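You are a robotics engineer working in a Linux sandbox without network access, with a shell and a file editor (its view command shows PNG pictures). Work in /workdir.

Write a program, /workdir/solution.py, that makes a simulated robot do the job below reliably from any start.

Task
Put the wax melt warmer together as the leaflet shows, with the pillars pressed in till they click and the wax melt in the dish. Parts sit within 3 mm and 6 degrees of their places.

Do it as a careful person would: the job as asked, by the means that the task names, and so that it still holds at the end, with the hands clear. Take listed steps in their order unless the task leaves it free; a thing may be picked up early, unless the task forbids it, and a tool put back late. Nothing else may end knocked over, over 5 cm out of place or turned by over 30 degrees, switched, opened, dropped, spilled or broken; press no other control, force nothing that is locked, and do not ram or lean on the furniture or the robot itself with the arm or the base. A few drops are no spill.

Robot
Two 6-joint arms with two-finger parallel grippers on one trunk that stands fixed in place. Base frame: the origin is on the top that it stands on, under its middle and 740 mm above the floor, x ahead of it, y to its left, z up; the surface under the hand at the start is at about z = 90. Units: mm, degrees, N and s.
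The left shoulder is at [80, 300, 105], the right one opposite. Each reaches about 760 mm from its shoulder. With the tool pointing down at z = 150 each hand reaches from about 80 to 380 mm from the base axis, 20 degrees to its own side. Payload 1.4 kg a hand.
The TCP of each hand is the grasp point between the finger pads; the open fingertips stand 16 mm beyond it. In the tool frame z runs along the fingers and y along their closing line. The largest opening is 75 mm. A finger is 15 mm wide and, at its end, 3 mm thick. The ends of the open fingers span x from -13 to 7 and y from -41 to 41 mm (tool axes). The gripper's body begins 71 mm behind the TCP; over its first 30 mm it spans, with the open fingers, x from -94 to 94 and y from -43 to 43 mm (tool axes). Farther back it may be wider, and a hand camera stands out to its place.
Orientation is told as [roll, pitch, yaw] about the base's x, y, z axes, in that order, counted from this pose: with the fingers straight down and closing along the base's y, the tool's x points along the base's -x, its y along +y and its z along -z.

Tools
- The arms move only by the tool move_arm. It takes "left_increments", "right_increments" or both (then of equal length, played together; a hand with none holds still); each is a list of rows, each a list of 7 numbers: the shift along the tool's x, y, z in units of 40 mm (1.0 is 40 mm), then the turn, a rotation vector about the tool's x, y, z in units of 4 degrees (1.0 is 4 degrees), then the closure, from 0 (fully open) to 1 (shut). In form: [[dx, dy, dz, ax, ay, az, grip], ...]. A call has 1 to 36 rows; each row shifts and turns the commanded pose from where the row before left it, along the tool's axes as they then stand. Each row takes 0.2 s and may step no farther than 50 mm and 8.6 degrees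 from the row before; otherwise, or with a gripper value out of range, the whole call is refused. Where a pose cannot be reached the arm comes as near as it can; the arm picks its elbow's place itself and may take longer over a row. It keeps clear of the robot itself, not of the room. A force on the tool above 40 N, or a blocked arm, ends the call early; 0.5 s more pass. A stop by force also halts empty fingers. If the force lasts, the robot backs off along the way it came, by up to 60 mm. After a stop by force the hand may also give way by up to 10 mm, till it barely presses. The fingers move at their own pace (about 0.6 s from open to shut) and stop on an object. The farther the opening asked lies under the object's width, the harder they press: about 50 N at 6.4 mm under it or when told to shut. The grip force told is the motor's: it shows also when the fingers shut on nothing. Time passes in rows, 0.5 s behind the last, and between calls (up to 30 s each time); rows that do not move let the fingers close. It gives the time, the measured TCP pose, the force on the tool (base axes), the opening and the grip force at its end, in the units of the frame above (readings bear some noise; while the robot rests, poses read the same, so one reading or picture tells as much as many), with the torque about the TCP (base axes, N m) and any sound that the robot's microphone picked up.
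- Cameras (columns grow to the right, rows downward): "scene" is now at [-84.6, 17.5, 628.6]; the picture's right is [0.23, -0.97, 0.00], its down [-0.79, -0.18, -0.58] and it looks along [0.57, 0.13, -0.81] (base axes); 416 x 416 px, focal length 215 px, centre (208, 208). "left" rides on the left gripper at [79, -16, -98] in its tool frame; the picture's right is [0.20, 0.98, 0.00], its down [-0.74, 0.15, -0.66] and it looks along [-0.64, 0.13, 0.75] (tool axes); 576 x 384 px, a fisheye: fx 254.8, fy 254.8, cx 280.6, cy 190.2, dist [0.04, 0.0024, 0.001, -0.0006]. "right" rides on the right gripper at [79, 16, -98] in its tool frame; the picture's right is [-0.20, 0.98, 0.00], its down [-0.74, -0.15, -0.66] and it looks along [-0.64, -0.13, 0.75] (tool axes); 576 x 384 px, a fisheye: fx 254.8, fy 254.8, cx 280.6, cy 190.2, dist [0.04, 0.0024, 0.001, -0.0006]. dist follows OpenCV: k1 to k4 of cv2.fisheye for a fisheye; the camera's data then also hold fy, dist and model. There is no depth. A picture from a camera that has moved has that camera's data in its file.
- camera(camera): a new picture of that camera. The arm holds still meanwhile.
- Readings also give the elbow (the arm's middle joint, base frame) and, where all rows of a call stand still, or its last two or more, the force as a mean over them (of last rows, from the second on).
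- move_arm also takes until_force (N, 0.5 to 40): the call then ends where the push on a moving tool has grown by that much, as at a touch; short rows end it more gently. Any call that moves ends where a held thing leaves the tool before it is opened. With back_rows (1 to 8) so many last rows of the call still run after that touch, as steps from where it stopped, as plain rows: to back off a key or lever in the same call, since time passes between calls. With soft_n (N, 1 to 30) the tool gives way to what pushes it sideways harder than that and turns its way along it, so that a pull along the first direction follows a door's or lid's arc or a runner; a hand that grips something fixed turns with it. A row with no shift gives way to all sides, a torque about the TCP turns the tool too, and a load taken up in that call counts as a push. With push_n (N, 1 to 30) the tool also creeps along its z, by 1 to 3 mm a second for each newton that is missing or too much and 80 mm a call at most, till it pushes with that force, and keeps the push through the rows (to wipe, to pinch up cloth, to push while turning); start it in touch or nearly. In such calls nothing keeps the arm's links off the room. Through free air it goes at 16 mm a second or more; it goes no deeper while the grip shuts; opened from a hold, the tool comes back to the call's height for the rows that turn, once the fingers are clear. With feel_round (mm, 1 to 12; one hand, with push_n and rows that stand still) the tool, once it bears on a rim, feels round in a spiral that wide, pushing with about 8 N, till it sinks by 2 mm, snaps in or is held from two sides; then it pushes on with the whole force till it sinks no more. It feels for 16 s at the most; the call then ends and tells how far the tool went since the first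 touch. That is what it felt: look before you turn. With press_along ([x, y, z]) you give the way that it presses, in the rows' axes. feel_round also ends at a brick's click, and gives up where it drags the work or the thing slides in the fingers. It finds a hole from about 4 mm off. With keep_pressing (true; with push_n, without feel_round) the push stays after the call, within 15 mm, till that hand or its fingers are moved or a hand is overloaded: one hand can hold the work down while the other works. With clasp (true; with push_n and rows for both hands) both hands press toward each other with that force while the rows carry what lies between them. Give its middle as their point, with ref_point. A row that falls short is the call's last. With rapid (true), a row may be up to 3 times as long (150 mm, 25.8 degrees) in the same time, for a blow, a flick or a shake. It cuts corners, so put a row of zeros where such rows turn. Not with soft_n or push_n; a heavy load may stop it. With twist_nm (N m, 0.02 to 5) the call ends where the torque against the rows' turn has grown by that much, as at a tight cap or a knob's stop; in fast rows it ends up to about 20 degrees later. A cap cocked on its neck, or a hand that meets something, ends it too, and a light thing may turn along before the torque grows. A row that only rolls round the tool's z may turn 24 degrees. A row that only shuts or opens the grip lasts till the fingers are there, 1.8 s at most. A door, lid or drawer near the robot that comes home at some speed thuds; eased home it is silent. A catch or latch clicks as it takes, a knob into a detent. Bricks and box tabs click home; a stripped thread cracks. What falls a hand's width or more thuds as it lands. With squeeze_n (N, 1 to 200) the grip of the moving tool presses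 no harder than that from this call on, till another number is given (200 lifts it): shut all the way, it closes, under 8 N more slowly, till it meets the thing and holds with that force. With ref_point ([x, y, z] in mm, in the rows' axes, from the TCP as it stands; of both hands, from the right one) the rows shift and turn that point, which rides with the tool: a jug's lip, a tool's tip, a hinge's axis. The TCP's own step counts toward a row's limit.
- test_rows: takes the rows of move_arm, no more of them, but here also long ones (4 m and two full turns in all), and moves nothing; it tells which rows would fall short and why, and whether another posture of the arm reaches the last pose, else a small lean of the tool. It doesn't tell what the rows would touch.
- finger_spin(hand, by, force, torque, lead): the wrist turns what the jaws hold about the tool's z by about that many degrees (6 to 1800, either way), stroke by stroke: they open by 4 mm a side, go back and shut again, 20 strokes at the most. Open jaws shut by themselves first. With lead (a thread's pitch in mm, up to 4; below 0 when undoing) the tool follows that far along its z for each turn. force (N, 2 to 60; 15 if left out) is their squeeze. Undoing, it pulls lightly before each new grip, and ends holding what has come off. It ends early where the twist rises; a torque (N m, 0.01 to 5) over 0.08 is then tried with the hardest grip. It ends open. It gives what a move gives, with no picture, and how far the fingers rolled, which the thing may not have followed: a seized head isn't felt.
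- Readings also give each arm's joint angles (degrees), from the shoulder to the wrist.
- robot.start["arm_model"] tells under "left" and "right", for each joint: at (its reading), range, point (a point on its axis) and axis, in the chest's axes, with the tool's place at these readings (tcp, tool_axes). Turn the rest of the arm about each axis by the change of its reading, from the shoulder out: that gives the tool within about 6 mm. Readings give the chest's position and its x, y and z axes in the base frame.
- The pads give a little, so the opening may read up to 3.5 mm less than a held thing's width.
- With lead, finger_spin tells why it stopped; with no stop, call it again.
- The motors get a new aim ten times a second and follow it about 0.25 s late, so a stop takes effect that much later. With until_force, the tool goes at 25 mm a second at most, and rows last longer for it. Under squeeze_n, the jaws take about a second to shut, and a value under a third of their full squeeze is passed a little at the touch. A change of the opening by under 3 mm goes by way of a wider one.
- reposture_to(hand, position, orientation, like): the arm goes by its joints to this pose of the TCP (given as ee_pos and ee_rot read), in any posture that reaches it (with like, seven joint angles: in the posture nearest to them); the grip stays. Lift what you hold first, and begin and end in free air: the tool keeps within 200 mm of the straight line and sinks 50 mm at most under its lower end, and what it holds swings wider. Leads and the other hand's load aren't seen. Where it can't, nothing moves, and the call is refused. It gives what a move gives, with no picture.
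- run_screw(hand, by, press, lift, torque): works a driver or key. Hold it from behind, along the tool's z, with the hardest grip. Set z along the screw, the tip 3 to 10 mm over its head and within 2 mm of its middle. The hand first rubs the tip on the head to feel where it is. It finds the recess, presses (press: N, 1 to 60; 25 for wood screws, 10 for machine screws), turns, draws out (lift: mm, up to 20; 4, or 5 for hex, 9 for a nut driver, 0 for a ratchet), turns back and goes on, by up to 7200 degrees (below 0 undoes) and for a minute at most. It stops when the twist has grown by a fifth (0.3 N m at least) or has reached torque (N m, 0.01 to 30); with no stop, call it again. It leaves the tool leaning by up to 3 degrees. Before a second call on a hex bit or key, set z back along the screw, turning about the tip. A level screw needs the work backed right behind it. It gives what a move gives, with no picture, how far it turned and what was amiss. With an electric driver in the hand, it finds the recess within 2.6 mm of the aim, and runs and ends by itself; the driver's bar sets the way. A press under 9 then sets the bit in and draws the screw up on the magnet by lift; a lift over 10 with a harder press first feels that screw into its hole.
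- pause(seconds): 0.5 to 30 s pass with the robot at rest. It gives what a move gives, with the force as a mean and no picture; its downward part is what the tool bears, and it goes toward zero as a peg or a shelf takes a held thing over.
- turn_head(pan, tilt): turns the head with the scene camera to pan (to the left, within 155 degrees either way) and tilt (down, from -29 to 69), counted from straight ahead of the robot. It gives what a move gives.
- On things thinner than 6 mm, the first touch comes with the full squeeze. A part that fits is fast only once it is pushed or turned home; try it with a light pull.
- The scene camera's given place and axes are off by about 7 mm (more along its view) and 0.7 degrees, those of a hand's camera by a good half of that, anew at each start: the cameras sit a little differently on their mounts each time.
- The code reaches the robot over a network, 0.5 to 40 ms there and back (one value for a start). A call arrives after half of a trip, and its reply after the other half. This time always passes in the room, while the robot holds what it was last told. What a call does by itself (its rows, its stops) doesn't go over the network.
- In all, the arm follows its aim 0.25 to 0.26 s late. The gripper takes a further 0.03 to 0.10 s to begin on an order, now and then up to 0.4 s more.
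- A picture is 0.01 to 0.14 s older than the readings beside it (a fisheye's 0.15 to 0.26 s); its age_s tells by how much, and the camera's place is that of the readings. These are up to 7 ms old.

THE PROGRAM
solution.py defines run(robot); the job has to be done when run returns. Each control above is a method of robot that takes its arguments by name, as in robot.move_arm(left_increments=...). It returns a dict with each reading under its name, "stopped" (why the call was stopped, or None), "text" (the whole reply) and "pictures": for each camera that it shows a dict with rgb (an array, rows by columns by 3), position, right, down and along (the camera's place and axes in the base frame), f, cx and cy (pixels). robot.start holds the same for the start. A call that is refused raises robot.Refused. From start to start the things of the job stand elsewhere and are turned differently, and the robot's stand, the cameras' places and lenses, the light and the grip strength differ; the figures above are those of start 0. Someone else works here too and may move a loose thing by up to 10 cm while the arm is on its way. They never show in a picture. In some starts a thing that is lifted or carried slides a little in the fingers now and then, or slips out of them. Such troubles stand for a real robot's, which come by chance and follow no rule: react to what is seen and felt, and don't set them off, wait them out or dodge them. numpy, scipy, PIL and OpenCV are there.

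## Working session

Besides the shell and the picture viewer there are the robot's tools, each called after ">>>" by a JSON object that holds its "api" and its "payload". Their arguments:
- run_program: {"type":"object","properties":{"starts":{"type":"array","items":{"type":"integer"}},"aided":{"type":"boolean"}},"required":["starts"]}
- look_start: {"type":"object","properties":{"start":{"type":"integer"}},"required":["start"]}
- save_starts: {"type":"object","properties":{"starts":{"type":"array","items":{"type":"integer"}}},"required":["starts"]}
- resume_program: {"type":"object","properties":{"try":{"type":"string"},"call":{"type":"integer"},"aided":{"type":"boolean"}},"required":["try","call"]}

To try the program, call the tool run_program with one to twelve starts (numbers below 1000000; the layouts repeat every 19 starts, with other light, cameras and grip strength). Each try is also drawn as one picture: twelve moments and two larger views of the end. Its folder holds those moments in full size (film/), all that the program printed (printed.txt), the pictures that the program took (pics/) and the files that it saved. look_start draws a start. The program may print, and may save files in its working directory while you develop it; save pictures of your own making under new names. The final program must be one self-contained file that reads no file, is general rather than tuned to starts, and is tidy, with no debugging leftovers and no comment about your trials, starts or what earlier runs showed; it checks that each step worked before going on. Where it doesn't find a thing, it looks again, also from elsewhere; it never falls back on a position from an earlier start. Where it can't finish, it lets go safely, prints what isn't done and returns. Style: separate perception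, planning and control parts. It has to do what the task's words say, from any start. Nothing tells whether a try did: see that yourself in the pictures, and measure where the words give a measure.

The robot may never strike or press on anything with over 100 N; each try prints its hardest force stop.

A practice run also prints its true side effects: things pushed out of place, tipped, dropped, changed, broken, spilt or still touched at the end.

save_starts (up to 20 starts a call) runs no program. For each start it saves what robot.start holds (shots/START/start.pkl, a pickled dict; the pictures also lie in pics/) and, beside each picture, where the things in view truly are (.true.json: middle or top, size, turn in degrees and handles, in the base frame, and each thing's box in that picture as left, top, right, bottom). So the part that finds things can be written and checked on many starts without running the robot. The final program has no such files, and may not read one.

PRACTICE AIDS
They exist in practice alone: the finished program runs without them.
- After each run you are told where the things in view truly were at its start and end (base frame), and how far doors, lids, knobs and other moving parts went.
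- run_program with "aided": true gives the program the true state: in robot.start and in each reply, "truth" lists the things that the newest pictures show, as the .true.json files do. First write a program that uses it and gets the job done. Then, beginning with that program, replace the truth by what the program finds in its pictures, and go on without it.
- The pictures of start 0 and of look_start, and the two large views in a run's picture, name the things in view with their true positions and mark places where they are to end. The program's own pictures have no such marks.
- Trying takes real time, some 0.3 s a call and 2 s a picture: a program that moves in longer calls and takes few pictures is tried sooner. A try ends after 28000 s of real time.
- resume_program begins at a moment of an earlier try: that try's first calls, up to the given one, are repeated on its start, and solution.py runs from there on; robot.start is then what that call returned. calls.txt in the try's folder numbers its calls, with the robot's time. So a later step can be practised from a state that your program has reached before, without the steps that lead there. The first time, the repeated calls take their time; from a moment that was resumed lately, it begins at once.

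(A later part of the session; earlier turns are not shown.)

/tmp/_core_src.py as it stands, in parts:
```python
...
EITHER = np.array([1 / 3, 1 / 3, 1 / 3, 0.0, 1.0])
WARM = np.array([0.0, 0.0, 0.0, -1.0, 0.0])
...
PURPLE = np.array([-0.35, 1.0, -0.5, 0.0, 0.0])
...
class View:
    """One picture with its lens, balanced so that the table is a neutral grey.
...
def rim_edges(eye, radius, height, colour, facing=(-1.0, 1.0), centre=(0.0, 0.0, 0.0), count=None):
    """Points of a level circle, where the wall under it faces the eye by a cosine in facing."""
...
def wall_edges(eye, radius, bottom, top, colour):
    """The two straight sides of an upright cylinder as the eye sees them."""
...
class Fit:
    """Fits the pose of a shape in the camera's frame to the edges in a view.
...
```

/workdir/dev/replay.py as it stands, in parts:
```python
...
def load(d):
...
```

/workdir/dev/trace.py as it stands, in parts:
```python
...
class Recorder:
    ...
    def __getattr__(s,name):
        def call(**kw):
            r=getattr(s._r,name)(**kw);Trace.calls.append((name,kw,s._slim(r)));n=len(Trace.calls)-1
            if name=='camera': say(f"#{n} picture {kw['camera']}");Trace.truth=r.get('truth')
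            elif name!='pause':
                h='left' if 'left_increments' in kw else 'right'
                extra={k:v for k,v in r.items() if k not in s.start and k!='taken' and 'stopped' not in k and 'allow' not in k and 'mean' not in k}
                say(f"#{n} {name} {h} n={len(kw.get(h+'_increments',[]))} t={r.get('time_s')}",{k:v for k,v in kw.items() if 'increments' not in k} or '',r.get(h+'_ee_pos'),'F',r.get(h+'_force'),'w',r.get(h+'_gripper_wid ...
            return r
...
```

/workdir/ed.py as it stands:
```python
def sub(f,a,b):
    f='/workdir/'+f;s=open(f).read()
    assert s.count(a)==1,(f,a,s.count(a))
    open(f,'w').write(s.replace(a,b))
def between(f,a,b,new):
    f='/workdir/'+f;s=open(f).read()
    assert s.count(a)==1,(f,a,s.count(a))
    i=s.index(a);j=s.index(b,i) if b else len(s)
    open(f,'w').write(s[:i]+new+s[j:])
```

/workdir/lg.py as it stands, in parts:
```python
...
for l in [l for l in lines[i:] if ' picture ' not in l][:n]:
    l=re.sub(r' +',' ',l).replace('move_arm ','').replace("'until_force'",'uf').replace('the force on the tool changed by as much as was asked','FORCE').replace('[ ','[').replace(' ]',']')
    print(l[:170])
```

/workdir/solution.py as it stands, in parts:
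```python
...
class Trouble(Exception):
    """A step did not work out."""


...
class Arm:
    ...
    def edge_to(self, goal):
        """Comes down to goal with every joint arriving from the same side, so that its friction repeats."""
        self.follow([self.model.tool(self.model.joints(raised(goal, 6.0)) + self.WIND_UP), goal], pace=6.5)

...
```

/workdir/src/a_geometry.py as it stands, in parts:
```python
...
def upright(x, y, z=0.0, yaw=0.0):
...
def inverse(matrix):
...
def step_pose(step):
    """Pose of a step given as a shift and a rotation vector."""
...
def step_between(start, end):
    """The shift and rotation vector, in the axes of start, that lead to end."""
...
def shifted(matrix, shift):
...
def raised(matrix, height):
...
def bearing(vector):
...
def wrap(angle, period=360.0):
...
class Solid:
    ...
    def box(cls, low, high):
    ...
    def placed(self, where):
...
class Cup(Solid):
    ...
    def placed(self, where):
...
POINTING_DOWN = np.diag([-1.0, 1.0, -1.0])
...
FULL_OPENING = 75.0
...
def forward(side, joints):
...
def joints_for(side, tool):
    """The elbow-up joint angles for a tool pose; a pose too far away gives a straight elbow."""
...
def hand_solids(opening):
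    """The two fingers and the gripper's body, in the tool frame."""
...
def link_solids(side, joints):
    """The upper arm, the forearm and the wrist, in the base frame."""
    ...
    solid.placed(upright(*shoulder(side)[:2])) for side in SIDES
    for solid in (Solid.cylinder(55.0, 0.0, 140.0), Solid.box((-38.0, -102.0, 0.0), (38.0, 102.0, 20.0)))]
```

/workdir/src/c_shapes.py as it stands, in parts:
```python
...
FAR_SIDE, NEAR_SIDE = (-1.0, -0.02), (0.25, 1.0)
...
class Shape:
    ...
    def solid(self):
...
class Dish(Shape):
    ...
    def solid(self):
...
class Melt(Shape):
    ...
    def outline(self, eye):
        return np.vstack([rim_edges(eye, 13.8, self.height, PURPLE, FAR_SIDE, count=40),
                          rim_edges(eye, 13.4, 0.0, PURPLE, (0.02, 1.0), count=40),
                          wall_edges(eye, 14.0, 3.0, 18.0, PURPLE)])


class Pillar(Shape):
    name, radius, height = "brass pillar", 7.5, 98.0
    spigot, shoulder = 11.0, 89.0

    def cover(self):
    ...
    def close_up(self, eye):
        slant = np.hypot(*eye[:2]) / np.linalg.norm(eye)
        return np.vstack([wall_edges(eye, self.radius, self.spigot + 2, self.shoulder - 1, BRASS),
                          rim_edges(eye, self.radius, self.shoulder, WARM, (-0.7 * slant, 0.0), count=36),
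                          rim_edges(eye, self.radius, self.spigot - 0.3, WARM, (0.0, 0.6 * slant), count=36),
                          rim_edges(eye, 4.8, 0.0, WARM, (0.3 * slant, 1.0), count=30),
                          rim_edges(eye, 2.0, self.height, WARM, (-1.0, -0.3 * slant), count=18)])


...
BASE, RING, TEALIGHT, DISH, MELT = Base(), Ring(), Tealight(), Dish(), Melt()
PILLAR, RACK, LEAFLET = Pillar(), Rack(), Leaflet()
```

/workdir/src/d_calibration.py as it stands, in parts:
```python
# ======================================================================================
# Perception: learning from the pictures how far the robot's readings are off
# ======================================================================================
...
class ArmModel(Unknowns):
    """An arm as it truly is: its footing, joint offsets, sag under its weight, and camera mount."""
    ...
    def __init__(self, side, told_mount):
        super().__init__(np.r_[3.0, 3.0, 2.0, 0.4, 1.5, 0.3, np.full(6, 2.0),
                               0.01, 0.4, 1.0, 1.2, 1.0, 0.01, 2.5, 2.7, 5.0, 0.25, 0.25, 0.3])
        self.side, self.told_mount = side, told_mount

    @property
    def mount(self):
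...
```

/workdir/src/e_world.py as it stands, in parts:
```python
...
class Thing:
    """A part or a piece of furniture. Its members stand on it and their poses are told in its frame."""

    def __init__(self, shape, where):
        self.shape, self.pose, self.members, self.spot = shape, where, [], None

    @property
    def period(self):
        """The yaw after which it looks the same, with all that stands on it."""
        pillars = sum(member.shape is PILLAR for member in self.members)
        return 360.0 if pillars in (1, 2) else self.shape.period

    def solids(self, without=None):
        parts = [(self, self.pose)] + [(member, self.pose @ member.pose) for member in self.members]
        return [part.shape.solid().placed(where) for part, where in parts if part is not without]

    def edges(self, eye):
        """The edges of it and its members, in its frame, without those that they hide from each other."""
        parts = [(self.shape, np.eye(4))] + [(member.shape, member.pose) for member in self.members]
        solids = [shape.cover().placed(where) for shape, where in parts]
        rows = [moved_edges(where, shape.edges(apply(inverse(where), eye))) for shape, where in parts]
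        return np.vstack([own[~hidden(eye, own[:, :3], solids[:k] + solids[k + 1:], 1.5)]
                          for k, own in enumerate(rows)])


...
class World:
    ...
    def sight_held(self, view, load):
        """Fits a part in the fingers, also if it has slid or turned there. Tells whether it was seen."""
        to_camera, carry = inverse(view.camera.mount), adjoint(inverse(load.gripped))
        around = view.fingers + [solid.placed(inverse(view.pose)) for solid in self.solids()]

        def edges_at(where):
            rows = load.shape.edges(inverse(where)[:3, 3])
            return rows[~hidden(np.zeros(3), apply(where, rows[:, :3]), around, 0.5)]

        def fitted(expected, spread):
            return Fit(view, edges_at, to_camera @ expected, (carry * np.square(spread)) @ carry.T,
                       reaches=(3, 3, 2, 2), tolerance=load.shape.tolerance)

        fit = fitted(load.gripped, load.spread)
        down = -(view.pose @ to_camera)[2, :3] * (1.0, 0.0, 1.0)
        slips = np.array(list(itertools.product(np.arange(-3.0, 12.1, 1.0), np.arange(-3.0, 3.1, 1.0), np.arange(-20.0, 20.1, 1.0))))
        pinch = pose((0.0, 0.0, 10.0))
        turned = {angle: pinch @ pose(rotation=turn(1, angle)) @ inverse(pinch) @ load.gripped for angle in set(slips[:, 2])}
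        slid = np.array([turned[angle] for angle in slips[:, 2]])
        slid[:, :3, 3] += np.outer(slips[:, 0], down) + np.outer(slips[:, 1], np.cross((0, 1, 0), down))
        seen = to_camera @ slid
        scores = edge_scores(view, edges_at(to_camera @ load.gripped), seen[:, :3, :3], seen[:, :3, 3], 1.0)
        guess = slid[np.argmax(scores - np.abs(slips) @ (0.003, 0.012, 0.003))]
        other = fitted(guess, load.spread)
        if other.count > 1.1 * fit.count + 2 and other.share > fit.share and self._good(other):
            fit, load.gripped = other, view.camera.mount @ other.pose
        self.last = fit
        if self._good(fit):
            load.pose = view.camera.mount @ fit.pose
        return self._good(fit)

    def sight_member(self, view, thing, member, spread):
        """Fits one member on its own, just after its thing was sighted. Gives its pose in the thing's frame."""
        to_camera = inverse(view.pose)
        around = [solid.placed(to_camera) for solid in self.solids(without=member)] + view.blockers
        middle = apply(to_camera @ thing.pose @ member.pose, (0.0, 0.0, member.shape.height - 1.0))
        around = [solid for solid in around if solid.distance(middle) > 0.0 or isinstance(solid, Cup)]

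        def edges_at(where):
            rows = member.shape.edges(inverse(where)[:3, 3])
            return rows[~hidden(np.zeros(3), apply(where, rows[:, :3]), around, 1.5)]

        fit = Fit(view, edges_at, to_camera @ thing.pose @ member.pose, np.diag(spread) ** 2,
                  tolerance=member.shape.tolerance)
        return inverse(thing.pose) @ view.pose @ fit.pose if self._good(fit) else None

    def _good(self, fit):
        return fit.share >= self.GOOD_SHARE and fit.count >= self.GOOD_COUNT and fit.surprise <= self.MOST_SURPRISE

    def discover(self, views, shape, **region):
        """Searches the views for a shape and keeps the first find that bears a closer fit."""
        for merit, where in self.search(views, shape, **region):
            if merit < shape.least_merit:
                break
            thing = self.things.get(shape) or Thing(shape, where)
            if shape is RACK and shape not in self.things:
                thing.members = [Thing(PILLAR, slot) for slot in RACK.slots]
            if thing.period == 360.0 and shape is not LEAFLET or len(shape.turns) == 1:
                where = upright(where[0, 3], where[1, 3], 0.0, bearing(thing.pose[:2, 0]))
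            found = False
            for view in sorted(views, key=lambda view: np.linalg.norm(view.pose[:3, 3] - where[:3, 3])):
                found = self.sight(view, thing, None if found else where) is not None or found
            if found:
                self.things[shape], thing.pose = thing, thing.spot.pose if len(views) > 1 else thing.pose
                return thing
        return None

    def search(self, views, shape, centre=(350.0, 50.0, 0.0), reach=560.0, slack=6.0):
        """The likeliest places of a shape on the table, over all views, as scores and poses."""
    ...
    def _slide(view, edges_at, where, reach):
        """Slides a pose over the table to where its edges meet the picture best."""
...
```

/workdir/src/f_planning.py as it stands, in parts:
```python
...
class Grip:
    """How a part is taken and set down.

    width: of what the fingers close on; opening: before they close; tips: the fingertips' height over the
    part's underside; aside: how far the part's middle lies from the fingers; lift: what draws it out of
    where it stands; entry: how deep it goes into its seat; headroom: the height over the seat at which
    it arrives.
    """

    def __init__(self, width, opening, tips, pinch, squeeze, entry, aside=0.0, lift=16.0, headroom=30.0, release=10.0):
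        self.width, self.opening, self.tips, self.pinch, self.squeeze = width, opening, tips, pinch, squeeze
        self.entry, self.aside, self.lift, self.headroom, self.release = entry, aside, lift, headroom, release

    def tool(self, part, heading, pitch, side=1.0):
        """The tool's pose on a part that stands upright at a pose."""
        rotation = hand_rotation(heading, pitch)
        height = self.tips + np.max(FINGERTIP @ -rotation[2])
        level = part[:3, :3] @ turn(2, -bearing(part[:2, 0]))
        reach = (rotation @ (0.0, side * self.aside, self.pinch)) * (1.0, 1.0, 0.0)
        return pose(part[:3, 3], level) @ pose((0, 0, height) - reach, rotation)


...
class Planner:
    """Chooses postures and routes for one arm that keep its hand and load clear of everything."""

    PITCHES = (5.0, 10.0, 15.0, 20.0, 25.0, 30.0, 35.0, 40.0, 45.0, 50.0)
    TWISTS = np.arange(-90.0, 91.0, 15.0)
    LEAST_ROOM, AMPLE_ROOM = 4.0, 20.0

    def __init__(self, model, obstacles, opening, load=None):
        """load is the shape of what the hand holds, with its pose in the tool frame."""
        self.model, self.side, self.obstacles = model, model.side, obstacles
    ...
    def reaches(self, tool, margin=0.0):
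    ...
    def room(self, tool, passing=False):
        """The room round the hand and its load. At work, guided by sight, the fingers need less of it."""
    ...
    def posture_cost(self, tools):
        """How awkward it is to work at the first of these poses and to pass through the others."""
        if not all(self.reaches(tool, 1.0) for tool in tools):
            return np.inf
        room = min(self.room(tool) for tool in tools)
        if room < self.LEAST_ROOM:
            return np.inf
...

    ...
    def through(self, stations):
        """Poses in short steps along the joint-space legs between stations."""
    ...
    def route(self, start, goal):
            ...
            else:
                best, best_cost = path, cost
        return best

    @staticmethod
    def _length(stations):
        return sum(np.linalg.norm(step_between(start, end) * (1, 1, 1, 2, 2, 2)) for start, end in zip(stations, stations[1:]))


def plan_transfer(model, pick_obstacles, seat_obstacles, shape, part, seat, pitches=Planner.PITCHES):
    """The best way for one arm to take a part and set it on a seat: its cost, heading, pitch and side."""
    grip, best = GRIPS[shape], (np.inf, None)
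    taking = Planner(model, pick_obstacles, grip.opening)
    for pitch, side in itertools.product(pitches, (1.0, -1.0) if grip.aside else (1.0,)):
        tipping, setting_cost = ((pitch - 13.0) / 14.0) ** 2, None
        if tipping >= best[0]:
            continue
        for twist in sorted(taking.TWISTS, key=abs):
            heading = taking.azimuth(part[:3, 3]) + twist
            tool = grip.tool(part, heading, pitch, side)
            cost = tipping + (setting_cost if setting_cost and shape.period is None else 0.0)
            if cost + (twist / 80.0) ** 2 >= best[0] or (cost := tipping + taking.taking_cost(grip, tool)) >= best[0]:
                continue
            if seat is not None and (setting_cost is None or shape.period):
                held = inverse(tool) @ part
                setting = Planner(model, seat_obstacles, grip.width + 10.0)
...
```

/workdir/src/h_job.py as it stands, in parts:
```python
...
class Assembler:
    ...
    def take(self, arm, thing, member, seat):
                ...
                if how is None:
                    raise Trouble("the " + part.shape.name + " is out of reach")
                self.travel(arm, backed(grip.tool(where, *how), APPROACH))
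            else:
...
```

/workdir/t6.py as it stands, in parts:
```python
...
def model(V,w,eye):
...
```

View /workdir/runs/015_start17/film.png

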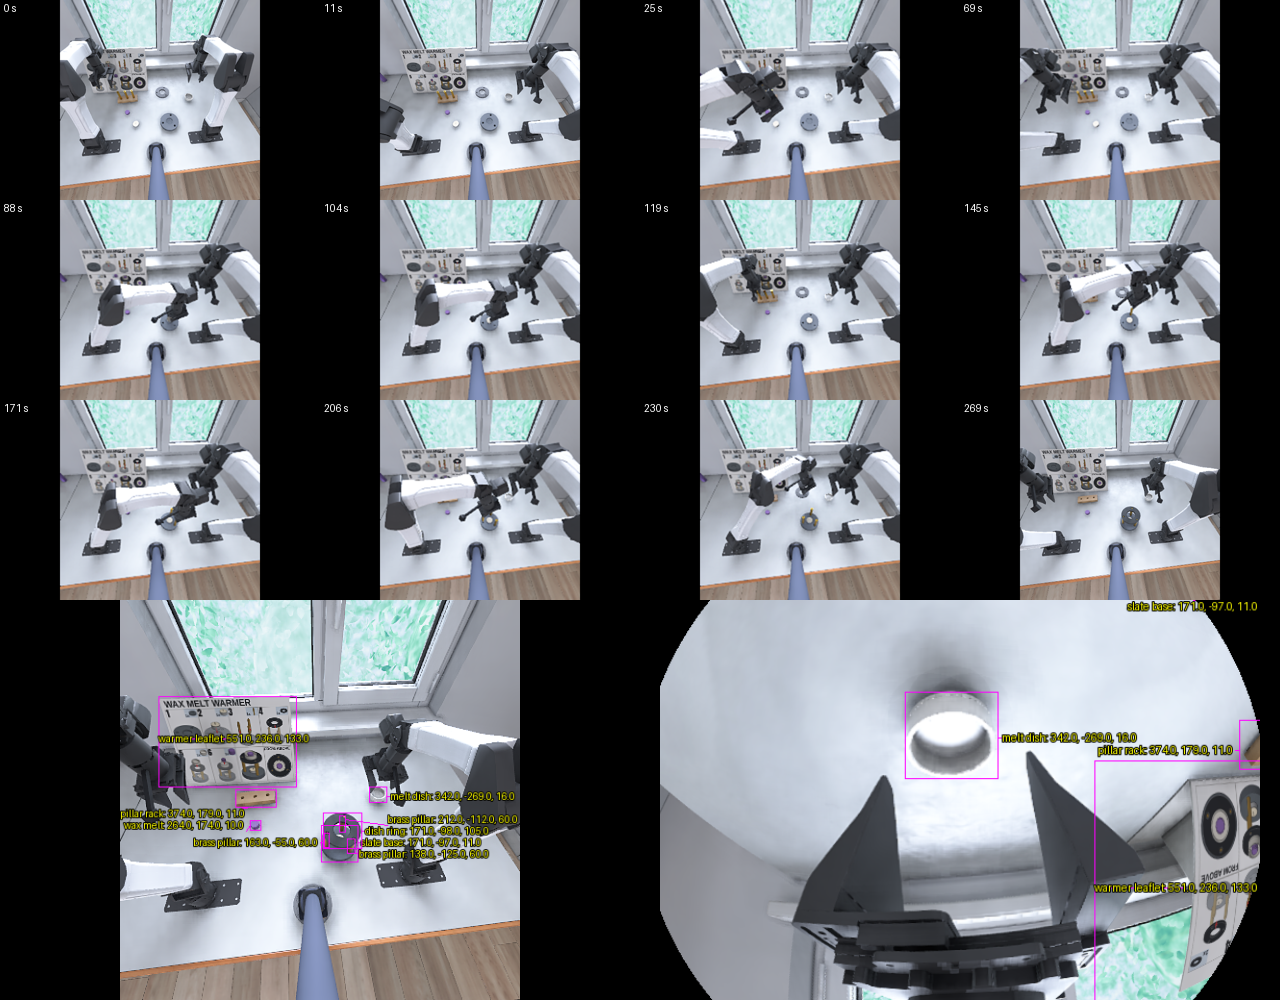

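```bash
cd /workdir; export OMP_NUM_THREADS=1; mkdir -p old; cp -r src old/src_015; python3 - <<'E'
from ed import *
# shapes
sub('src/c_shapes.py','''                          wall_edges(eye, 14.0, 3.0, 18.0, PURPLE)])
''','''                          wall_edges(eye, 14.0, 3.0, 18.0, PURPLE)])

    def close_up(self, eye):
        return np.vstack([rim_edges(eye, 14.1, self.height, PURPLE, FAR_SIDE, count=40),
                          rim_edges(eye, 14.2, 2.4, PURPLE, (0.02, 1.0), count=40),
                          wall_edges(eye, self.radius, 3.0, 18.0, PURPLE)])
''')
sub('src/c_shapes.py','''                          rim_edges(eye, 2.0, self.height, WARM, (-1.0, -0.3 * slant), count=18)])''',
'''                          rim_edges(eye, self.radius, 88.3, EITHER, (0.35 * slant, 1.0), count=26),
                          rim_edges(eye, 1.9, self.height, EITHER, (-1.0, -0.3 * slant), count=14),
                          rim_edges(eye, 1.9, self.height, WARM, (-1.0, -0.3 * slant), count=12)])''')
sub('src/a_geometry.py','Solid.box((-38.0, -102.0, 0.0), (38.0, 102.0, 20.0))','Solid.box((-43.0, -107.0, 0.0), (43.0, 107.0, 25.0))')
# planning
sub('src/f_planning.py','''    width: of what the fingers close on; opening: before they close; tips: the fingertips' height over the
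    part's underside; aside: how far the part's middle lies from the fingers; lift: what draws it out of
    where it stands; entry: how deep it goes into its seat; headroom: the height over the seat at which
    it arrives.
''','''    width: of what the fingers close on; opening: before they close; tips: the fingertips' height over the
    part's underside; pinch: how far beyond the TCP the pads meet it; entry: how deep it goes into its seat;
    aside: how far its middle lies from the fingers; lift: what draws it out of where it stands; headroom:
    the height over the seat at which it arrives; release: how far the fingers open to let it go.
''')
sub('src/f_planning.py','''    PITCHES = (5.0, 10.0, 15.0, 20.0, 25.0, 30.0, 35.0, 40.0, 45.0, 50.0)
    TWISTS = np.arange(-90.0, 91.0, 15.0)''','''    PITCHES = (15.0, 10.0, 20.0, 5.0, 25.0, 30.0, 35.0, 40.0, -5.0, 45.0, 50.0, -12.0, -20.0)
    TWISTS = np.arange(-105.0, 106.0, 15.0)''')
sub('src/f_planning.py','''        if not all(self.reaches(tool, 1.0) for tool in tools):
            return np.inf
''','''        if not all(self.reaches(tool, 1.0) for tool in tools) or any(self.model.balks_at(tool) for tool in tools):
            return np.inf
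''')
sub('src/f_planning.py','''                best, best_cost = path, cost
        return best
''','''                best, best_cost = path, cost
        return best or self._detour(start, goal, least)

    def _detour(self, start, goal, least):
        """Grows a tree of clear legs through random poses from each end, till the two trees meet."""
        def clear(first, last):
            return all(self.room(tool, True) >= least for tool in self.through([first, last])[1:])

        random, trees = np.random.default_rng(0), ([[start]], [[goal]])
        for growing in itertools.islice(itertools.cycle((0, 1)), 900):
            branch = trees[growing][random.integers(len(trees[growing]))]
            station = shifted(branch[-1], random.normal((0, 0, 30), 30.0)) @ step_pose(random.normal(0, (0, 0, 0, 2, 6, 10)))
            if station[2, 3] > 260.0 or not self.reaches(station, 1.0) or not clear(branch[-1], station):
                continue
            trees[growing].append(branch + [station])
            other = max(trees[1 - growing][-6:], key=lambda branch: branch[-1][2, 3])
            if clear(station, other[-1]):
                stations = (branch + [station] + other[::-1])[::1 - 2 * growing]
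                for k in range(len(stations) - 2, 0, -1):
                    if clear(stations[k - 1], stations[k + 1]):
                        del stations[k]
                return self.through(stations)
        return None
''')
sub('src/d_calibration.py','''        self.side, self.told_mount = side, told_mount

''','''        self.side, self.told_mount, self.refused = side, told_mount, []

    def balks_at(self, tool):
        """Tells whether the robot has refused to go to a pose much like this one."""
        return any(np.linalg.norm(step_between(tool, other) / np.repeat((30.0, 20.0), 3)) < 1.0 for other in self.refused)

''')
# world
sub('src/e_world.py','''        slips = np.array(list(itertools.product(np.arange(-3.0, 12.1, 1.0), np.arange(-3.0, 3.1, 1.0), np.arange(-20.0, 20.1, 1.0))))
''','''        sinks = np.arange(-5.0, 1.1) if load.borne else np.arange(-3.0, 12.1)
        slips = np.array(list(itertools.product(sinks, np.arange(-3.0, 3.1), np.arange(-20.0, 20.1))))
''')
sub('src/e_world.py','''        self.last = fit
        if self._good(fit):
            load.pose = view.camera.mount @ fit.pose
        return self._good(fit)
''','''        if not self._good(fit):
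            return None
        load.pose = view.camera.mount @ fit.pose
        return fit
''')
sub('src/e_world.py','also if it has slid or turned there. Tells whether it was seen.','also if it has slid or turned there. Gives the fit, if any.')
between('src/e_world.py','    def sight_member(','        to_camera = inverse(view.pose)','''    def sight_member(self, view, thing, member):
        """Fits one member on its own, just after its thing was sighted. Gives its pose in the thing's frame."""
''')
between('src/e_world.py','        fit = Fit(view, edges_at, to_camera @ thing.pose @ member.pose','    def _good','''        expected = to_camera @ thing.pose @ member.pose
        for start, spread in ((expected, (1.0, 1.0, 0.4, 0.4, 0.4, 1.0)),
                              (self._slide(view, edges_at, expected, 10.0), (5.0, 5.0, 1.5, 2.0, 2.0, 2.0))):
            fit = Fit(view, edges_at, expected, np.diag(spread) ** 2, start, tolerance=member.shape.tolerance)
            if self._good(fit):
                return inverse(thing.pose) @ view.pose @ fit.pose
        return None

''')
between('src/e_world.py','    def discover(','            found = False','''    def discover(self, views, shape, leniency=1.0, **region):
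        """Searches the views for a shape and keeps the first find that bears a closer fit."""
        for merit, where in self.search(views, shape, **region):
            if merit * leniency < shape.least_merit:
                break
            thing = self.things.get(shape) or Thing(shape, where)
            if shape is RACK and shape not in self.things:
                thing.members = [Thing(PILLAR, slot) for slot in RACK.slots]
            yaw = bearing(thing.pose[:2, 0])
            if len(shape.turns) > 1:
                yaw += wrap(bearing(where[:2, 0]) - yaw, shape.period)
            where = upright(where[0, 3], where[1, 3], 0.0, yaw)
''')
between('src/e_world.py','''    @property
    def period(self):''','    def solids(self, without=None):\n        parts','''    def count(self, shape):
        return sum(member.shape is shape for member in self.members)

''')
E
cat > src/g_control.py <<'E'


# ======================================================================================
# Control: one arm, moved in true poses
# ======================================================================================

class Trouble(Exception):
    """A step did not work out."""


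class Link:
    """The line to the robot. It counts the clicks that the microphone picks up."""

    def __init__(self, robot):
        self.robot, self.start, self.clicks = robot, robot.start, 0

    def call(self, name, **arguments):
        try:
            reply = getattr(self.robot, name)(**arguments)
        except self.robot.Refused as refusal:
            raise Trouble(f"the robot refused a call: {refusal}") from refusal
        self.clicks += any(sound in reply.get("heard", "") for sound in ("snap", "click"))
        return reply


class Load:
    """A part in the fingers. Its poses are told in the tool frame: as it was gripped, and as last seen."""

    def __init__(self, shape, gripped, width):
        self.shape, self.gripped, self.pose, self.width, self.borne = shape, gripped, gripped, width, False
        self.spread = (0.8, 1.2, 0.6, 2.0, 1.5, 2.0) if shape is RING else (0.6, 0.25, 0.6, 0.5, 1.0, 0.5)


class Arm:
    MOST_ROWS = 36
    WIND_UP = np.array([0.8, 0.0, 0.0, 0.0, 0.9, 0.9])

    def __init__(self, link, side):
        self.link, self.side, self.load = link, side, None
        self._note(link.start)
        self.closure, self.aim = 0.0, self.told
        self.model = ArmModel(side, inverse(self.told) @ View(link.start["pictures"][side]).told_pose)

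    def _note(self, reply):
        rotation = Rotation.from_euler("xyz", reply[self.side + "_ee_rot"], degrees=True).as_matrix()
        self.told = pose(reply[self.side + "_ee_pos"], rotation @ POINTING_DOWN)
        self.opening = reply[self.side + "_gripper_width"]
        if self.load and self.opening < self.load.width - 4.0:
            lost, self.load = self.load, None
            raise Trouble(f"the {lost.shape.name} slipped out of the fingers")

    @property
    def joints(self):
        return joints_for(self.side, self.told)

    @property
    def pose(self):
        return self.model.tool(self.joints)

    def solids(self):
        return link_solids(self.side, self.joints) + [solid.placed(self.pose) for solid in hand_solids(self.opening)]

    def settle(self):
        self._note(self.link.call("pause", seconds=0.5))

    def _send(self, steps, **options):
        """Sends steps as rows. Gives the reason if they were not all made."""
        rows = [[*map(float, np.r_[step[:3] / 40.0, step[3:] / 4.0]), float(self.closure)] for step in steps]
        for first in range(0, len(rows), self.MOST_ROWS):
            reply = self.link.call("move_arm", **{self.side + "_increments": rows[first:first + self.MOST_ROWS]}, **options)
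            self._note(reply)
            if any("out of reach" in key for key in reply):
                return "out of reach"
            if reply["stopped"]:
                return reply["stopped"]
        return None

    def follow(self, path, pace=30.0, **options):
        """Goes through true poses, at most pace mm a row."""
        steps, last = [], self.told
        for goal in path:
            goal = forward(self.side, self.model.joints(goal))
            whole = step_between(last, goal)
            count = int(max(np.linalg.norm(whole[:3]) / pace, np.linalg.norm(whole[3:]) / 7.0)) + 1
            marks = [last @ step_pose(whole * k / count) for k in range(count + 1)]
            steps += [step_between(start, end) for start, end in zip(marks, marks[1:])]
            last = goal
        reason = self._send(steps, **options)
        self.aim = self.told if reason else last
        if reason == "out of reach":
            if np.linalg.norm(step_between(self.told, last)) > 4.0:
                self.model.refused.append(path[-1])
                raise Trouble(f"the {self.side} arm does not get there")
        elif reason and "until_force" not in options:
            raise Trouble(f"the {self.side} arm was stopped: {reason}")

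    def edge_to(self, goal):
        """Comes down to goal with every joint arriving from the same side, so that its friction repeats."""
        self.follow([self.model.tool(self.model.joints(raised(goal, 6.0)) + self.WIND_UP), goal], pace=6.5)

    def lower(self, goal, force):
        """Takes the load slowly to goal or till it meets that force, and then stops pressing."""
        self.load.borne = True
        self.follow([goal], pace=3.0, until_force=force)
        lead = step_between(self.aim, self.told)
        if np.linalg.norm(lead[:3]) > 1.8:
            self._send([lead])

    def lift(self, height):
        if self.load:
            self.load.borne = False
        self.follow([raised(self.pose, height)], pace=6.0)

    def open_to(self, opening):
        self.load, self.closure = None, float(np.clip(1.0 - opening / FULL_OPENING, 0.0, 1.0))
        self._send([np.zeros(6)])

    def shut(self, squeeze):
        self.closure = 1.0
        self._send([np.zeros(6)] * 2, squeeze_n=squeeze)
E
cat t15.py | head -40; cat lay.py | head -30
```

```text
import sys,time;sys.path.insert(0,'dev')
from core import *;from data import *
def world_of(i):
    L,T=survey(i)
    models={s:ArmModel(s,inverse(told(e['r'],s))@View(e['pic']).told_pose) for e in L[:2] for s in [e['cam']]}
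    W=World(models.values())
    for S in (LEAFLET,RING,BASE,RACK,MELT,DISH,TEALIGHT):
        t=[t for t in T if t['name']==(S.name if S is not LEAFLET else 'warmer leaflet')]
        if not t: continue
        P=upright(*t[0]['centre'][:2],0,t[0]['yaw'])
        if S is LEAFLET:P=P@pose((150,-66,0))
        W.things[S]=Thing(S,P)
    W.things[RACK].members=[Thing(PILLAR,p) for p in RACK.slots]
    return W,models
if __name__=='__main__':
  for i in map(int,sys.argv[1:]):
    W,M=world_of(i);B=W.things[BASE];R=W.things[RACK];o=f'{i:2}';t0=time.time()
    for S,seat in [(TEALIGHT,pose((0,0,17)))]+[(PILLAR,None)]*3+[(RING,pose((0,0,100))),(DISH,pose((0,0,100))),(MELT,pose((0,0,111)))]:
        opts=[]
        for s,m in M.items():
            if S is PILLAR:
                th=min(R.members,key=lambda p:np.linalg.norm((R.pose@p.pose)[:3,3]-shoulder(s)));part=R.pose@th.pose
                free=[pose(h+(0,0,11)) for h in HOLES if not any(np.allclose(x.pose[:2,3],h[:2]) for x in B.members)]
                seat=max(free,key=lambda p:np.linalg.norm((B.pose@p)[:3,3]-shoulder(s)))
            else: th=W.things[S];part=th.pose
            ob=W.solids(th)+FIXED_SOLIDS
            sob=[x for t in W.things.values() if t is not B for x in t.solids(th)]+FIXED_SOLIDS+[x.shape.solid().placed(B.pose@x.pose) for x in B.members if S is PILLAR]
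            c,g=plan_transfer(m,ob,sob,S,part,B.pose@seat)
            opts.append((c,s,g,th,seat,part))
        c,s,g,th,seat,part=min(opts,key=lambda o:o[0])
        o+=f" | {S.name[-4:]} "+(f"{s[0]} c{c:4.1f} p{g[1]:2.0f} t{wrap(g[0]-bearing(part[:3,3]-shoulder(s))):3.0f}" if g else 'NONE')
        if S is PILLAR:R.members.remove(th)
        else: del W.things[S]
        B.members.append(Thing(S,seat))
    print(o,f'{time.time()-t0:.0f}s',flush=True)
import pickle,json,glob,numpy as np
def layout(i):
    th={}
    for f in glob.glob(f'/workdir/shots/{i}/pics/*.true.json'):
        for t in json.load(open(f))['things']:
            th[(t['name'],tuple(t['centre']))]=t
    return [t for k,t in sorted(th.items())]
if __name__=='__main__':
  for i in range(19):
    L=layout(i);o=''
    for n in ['slate base','tealight','brass pillar','dish ring','melt dish','wax melt']:
        for t in L:
            if t['name']==n:
                c=np.array(t['centre'][:2])
                o+=f" {n.split()[-1][:4]} {np.linalg.norm(c-[60,300]):3.0f}/{np.linalg.norm(c-[60,-300]):3.0f}"
    print(f'{i:2}',o)
  print('max z of tcp for pitch, radius')
  for th in [0,5,10,15,20,25,30,35,40,45,50,60]:
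    t=np.radians(th);row=[]
    for r in range(120,700,40):
        zs=[]
        for z in range(10,400,2):
            x=r-20-(240.3*np.sin(t)-44*np.cos(t));h=z-105+240.3*np.cos(t)+44*np.sin(t)
            d=np.hypot(x,h);L2=np.hypot(245,60)
            if d>264+L2-4: continue
            a=np.arccos((d*d-264**2-L2**2)/(2*264*L2))
            q3=np.degrees(a)+13.76
            q2=90-np.degrees(np.arctan2(h,x)+np.arctan2(L2*np.sin(a),264+L2*np.cos(a)))
            q4=180-th-q2-q3
            if q4<86 and q3<173 and q2>-86: zs.append(z)
```

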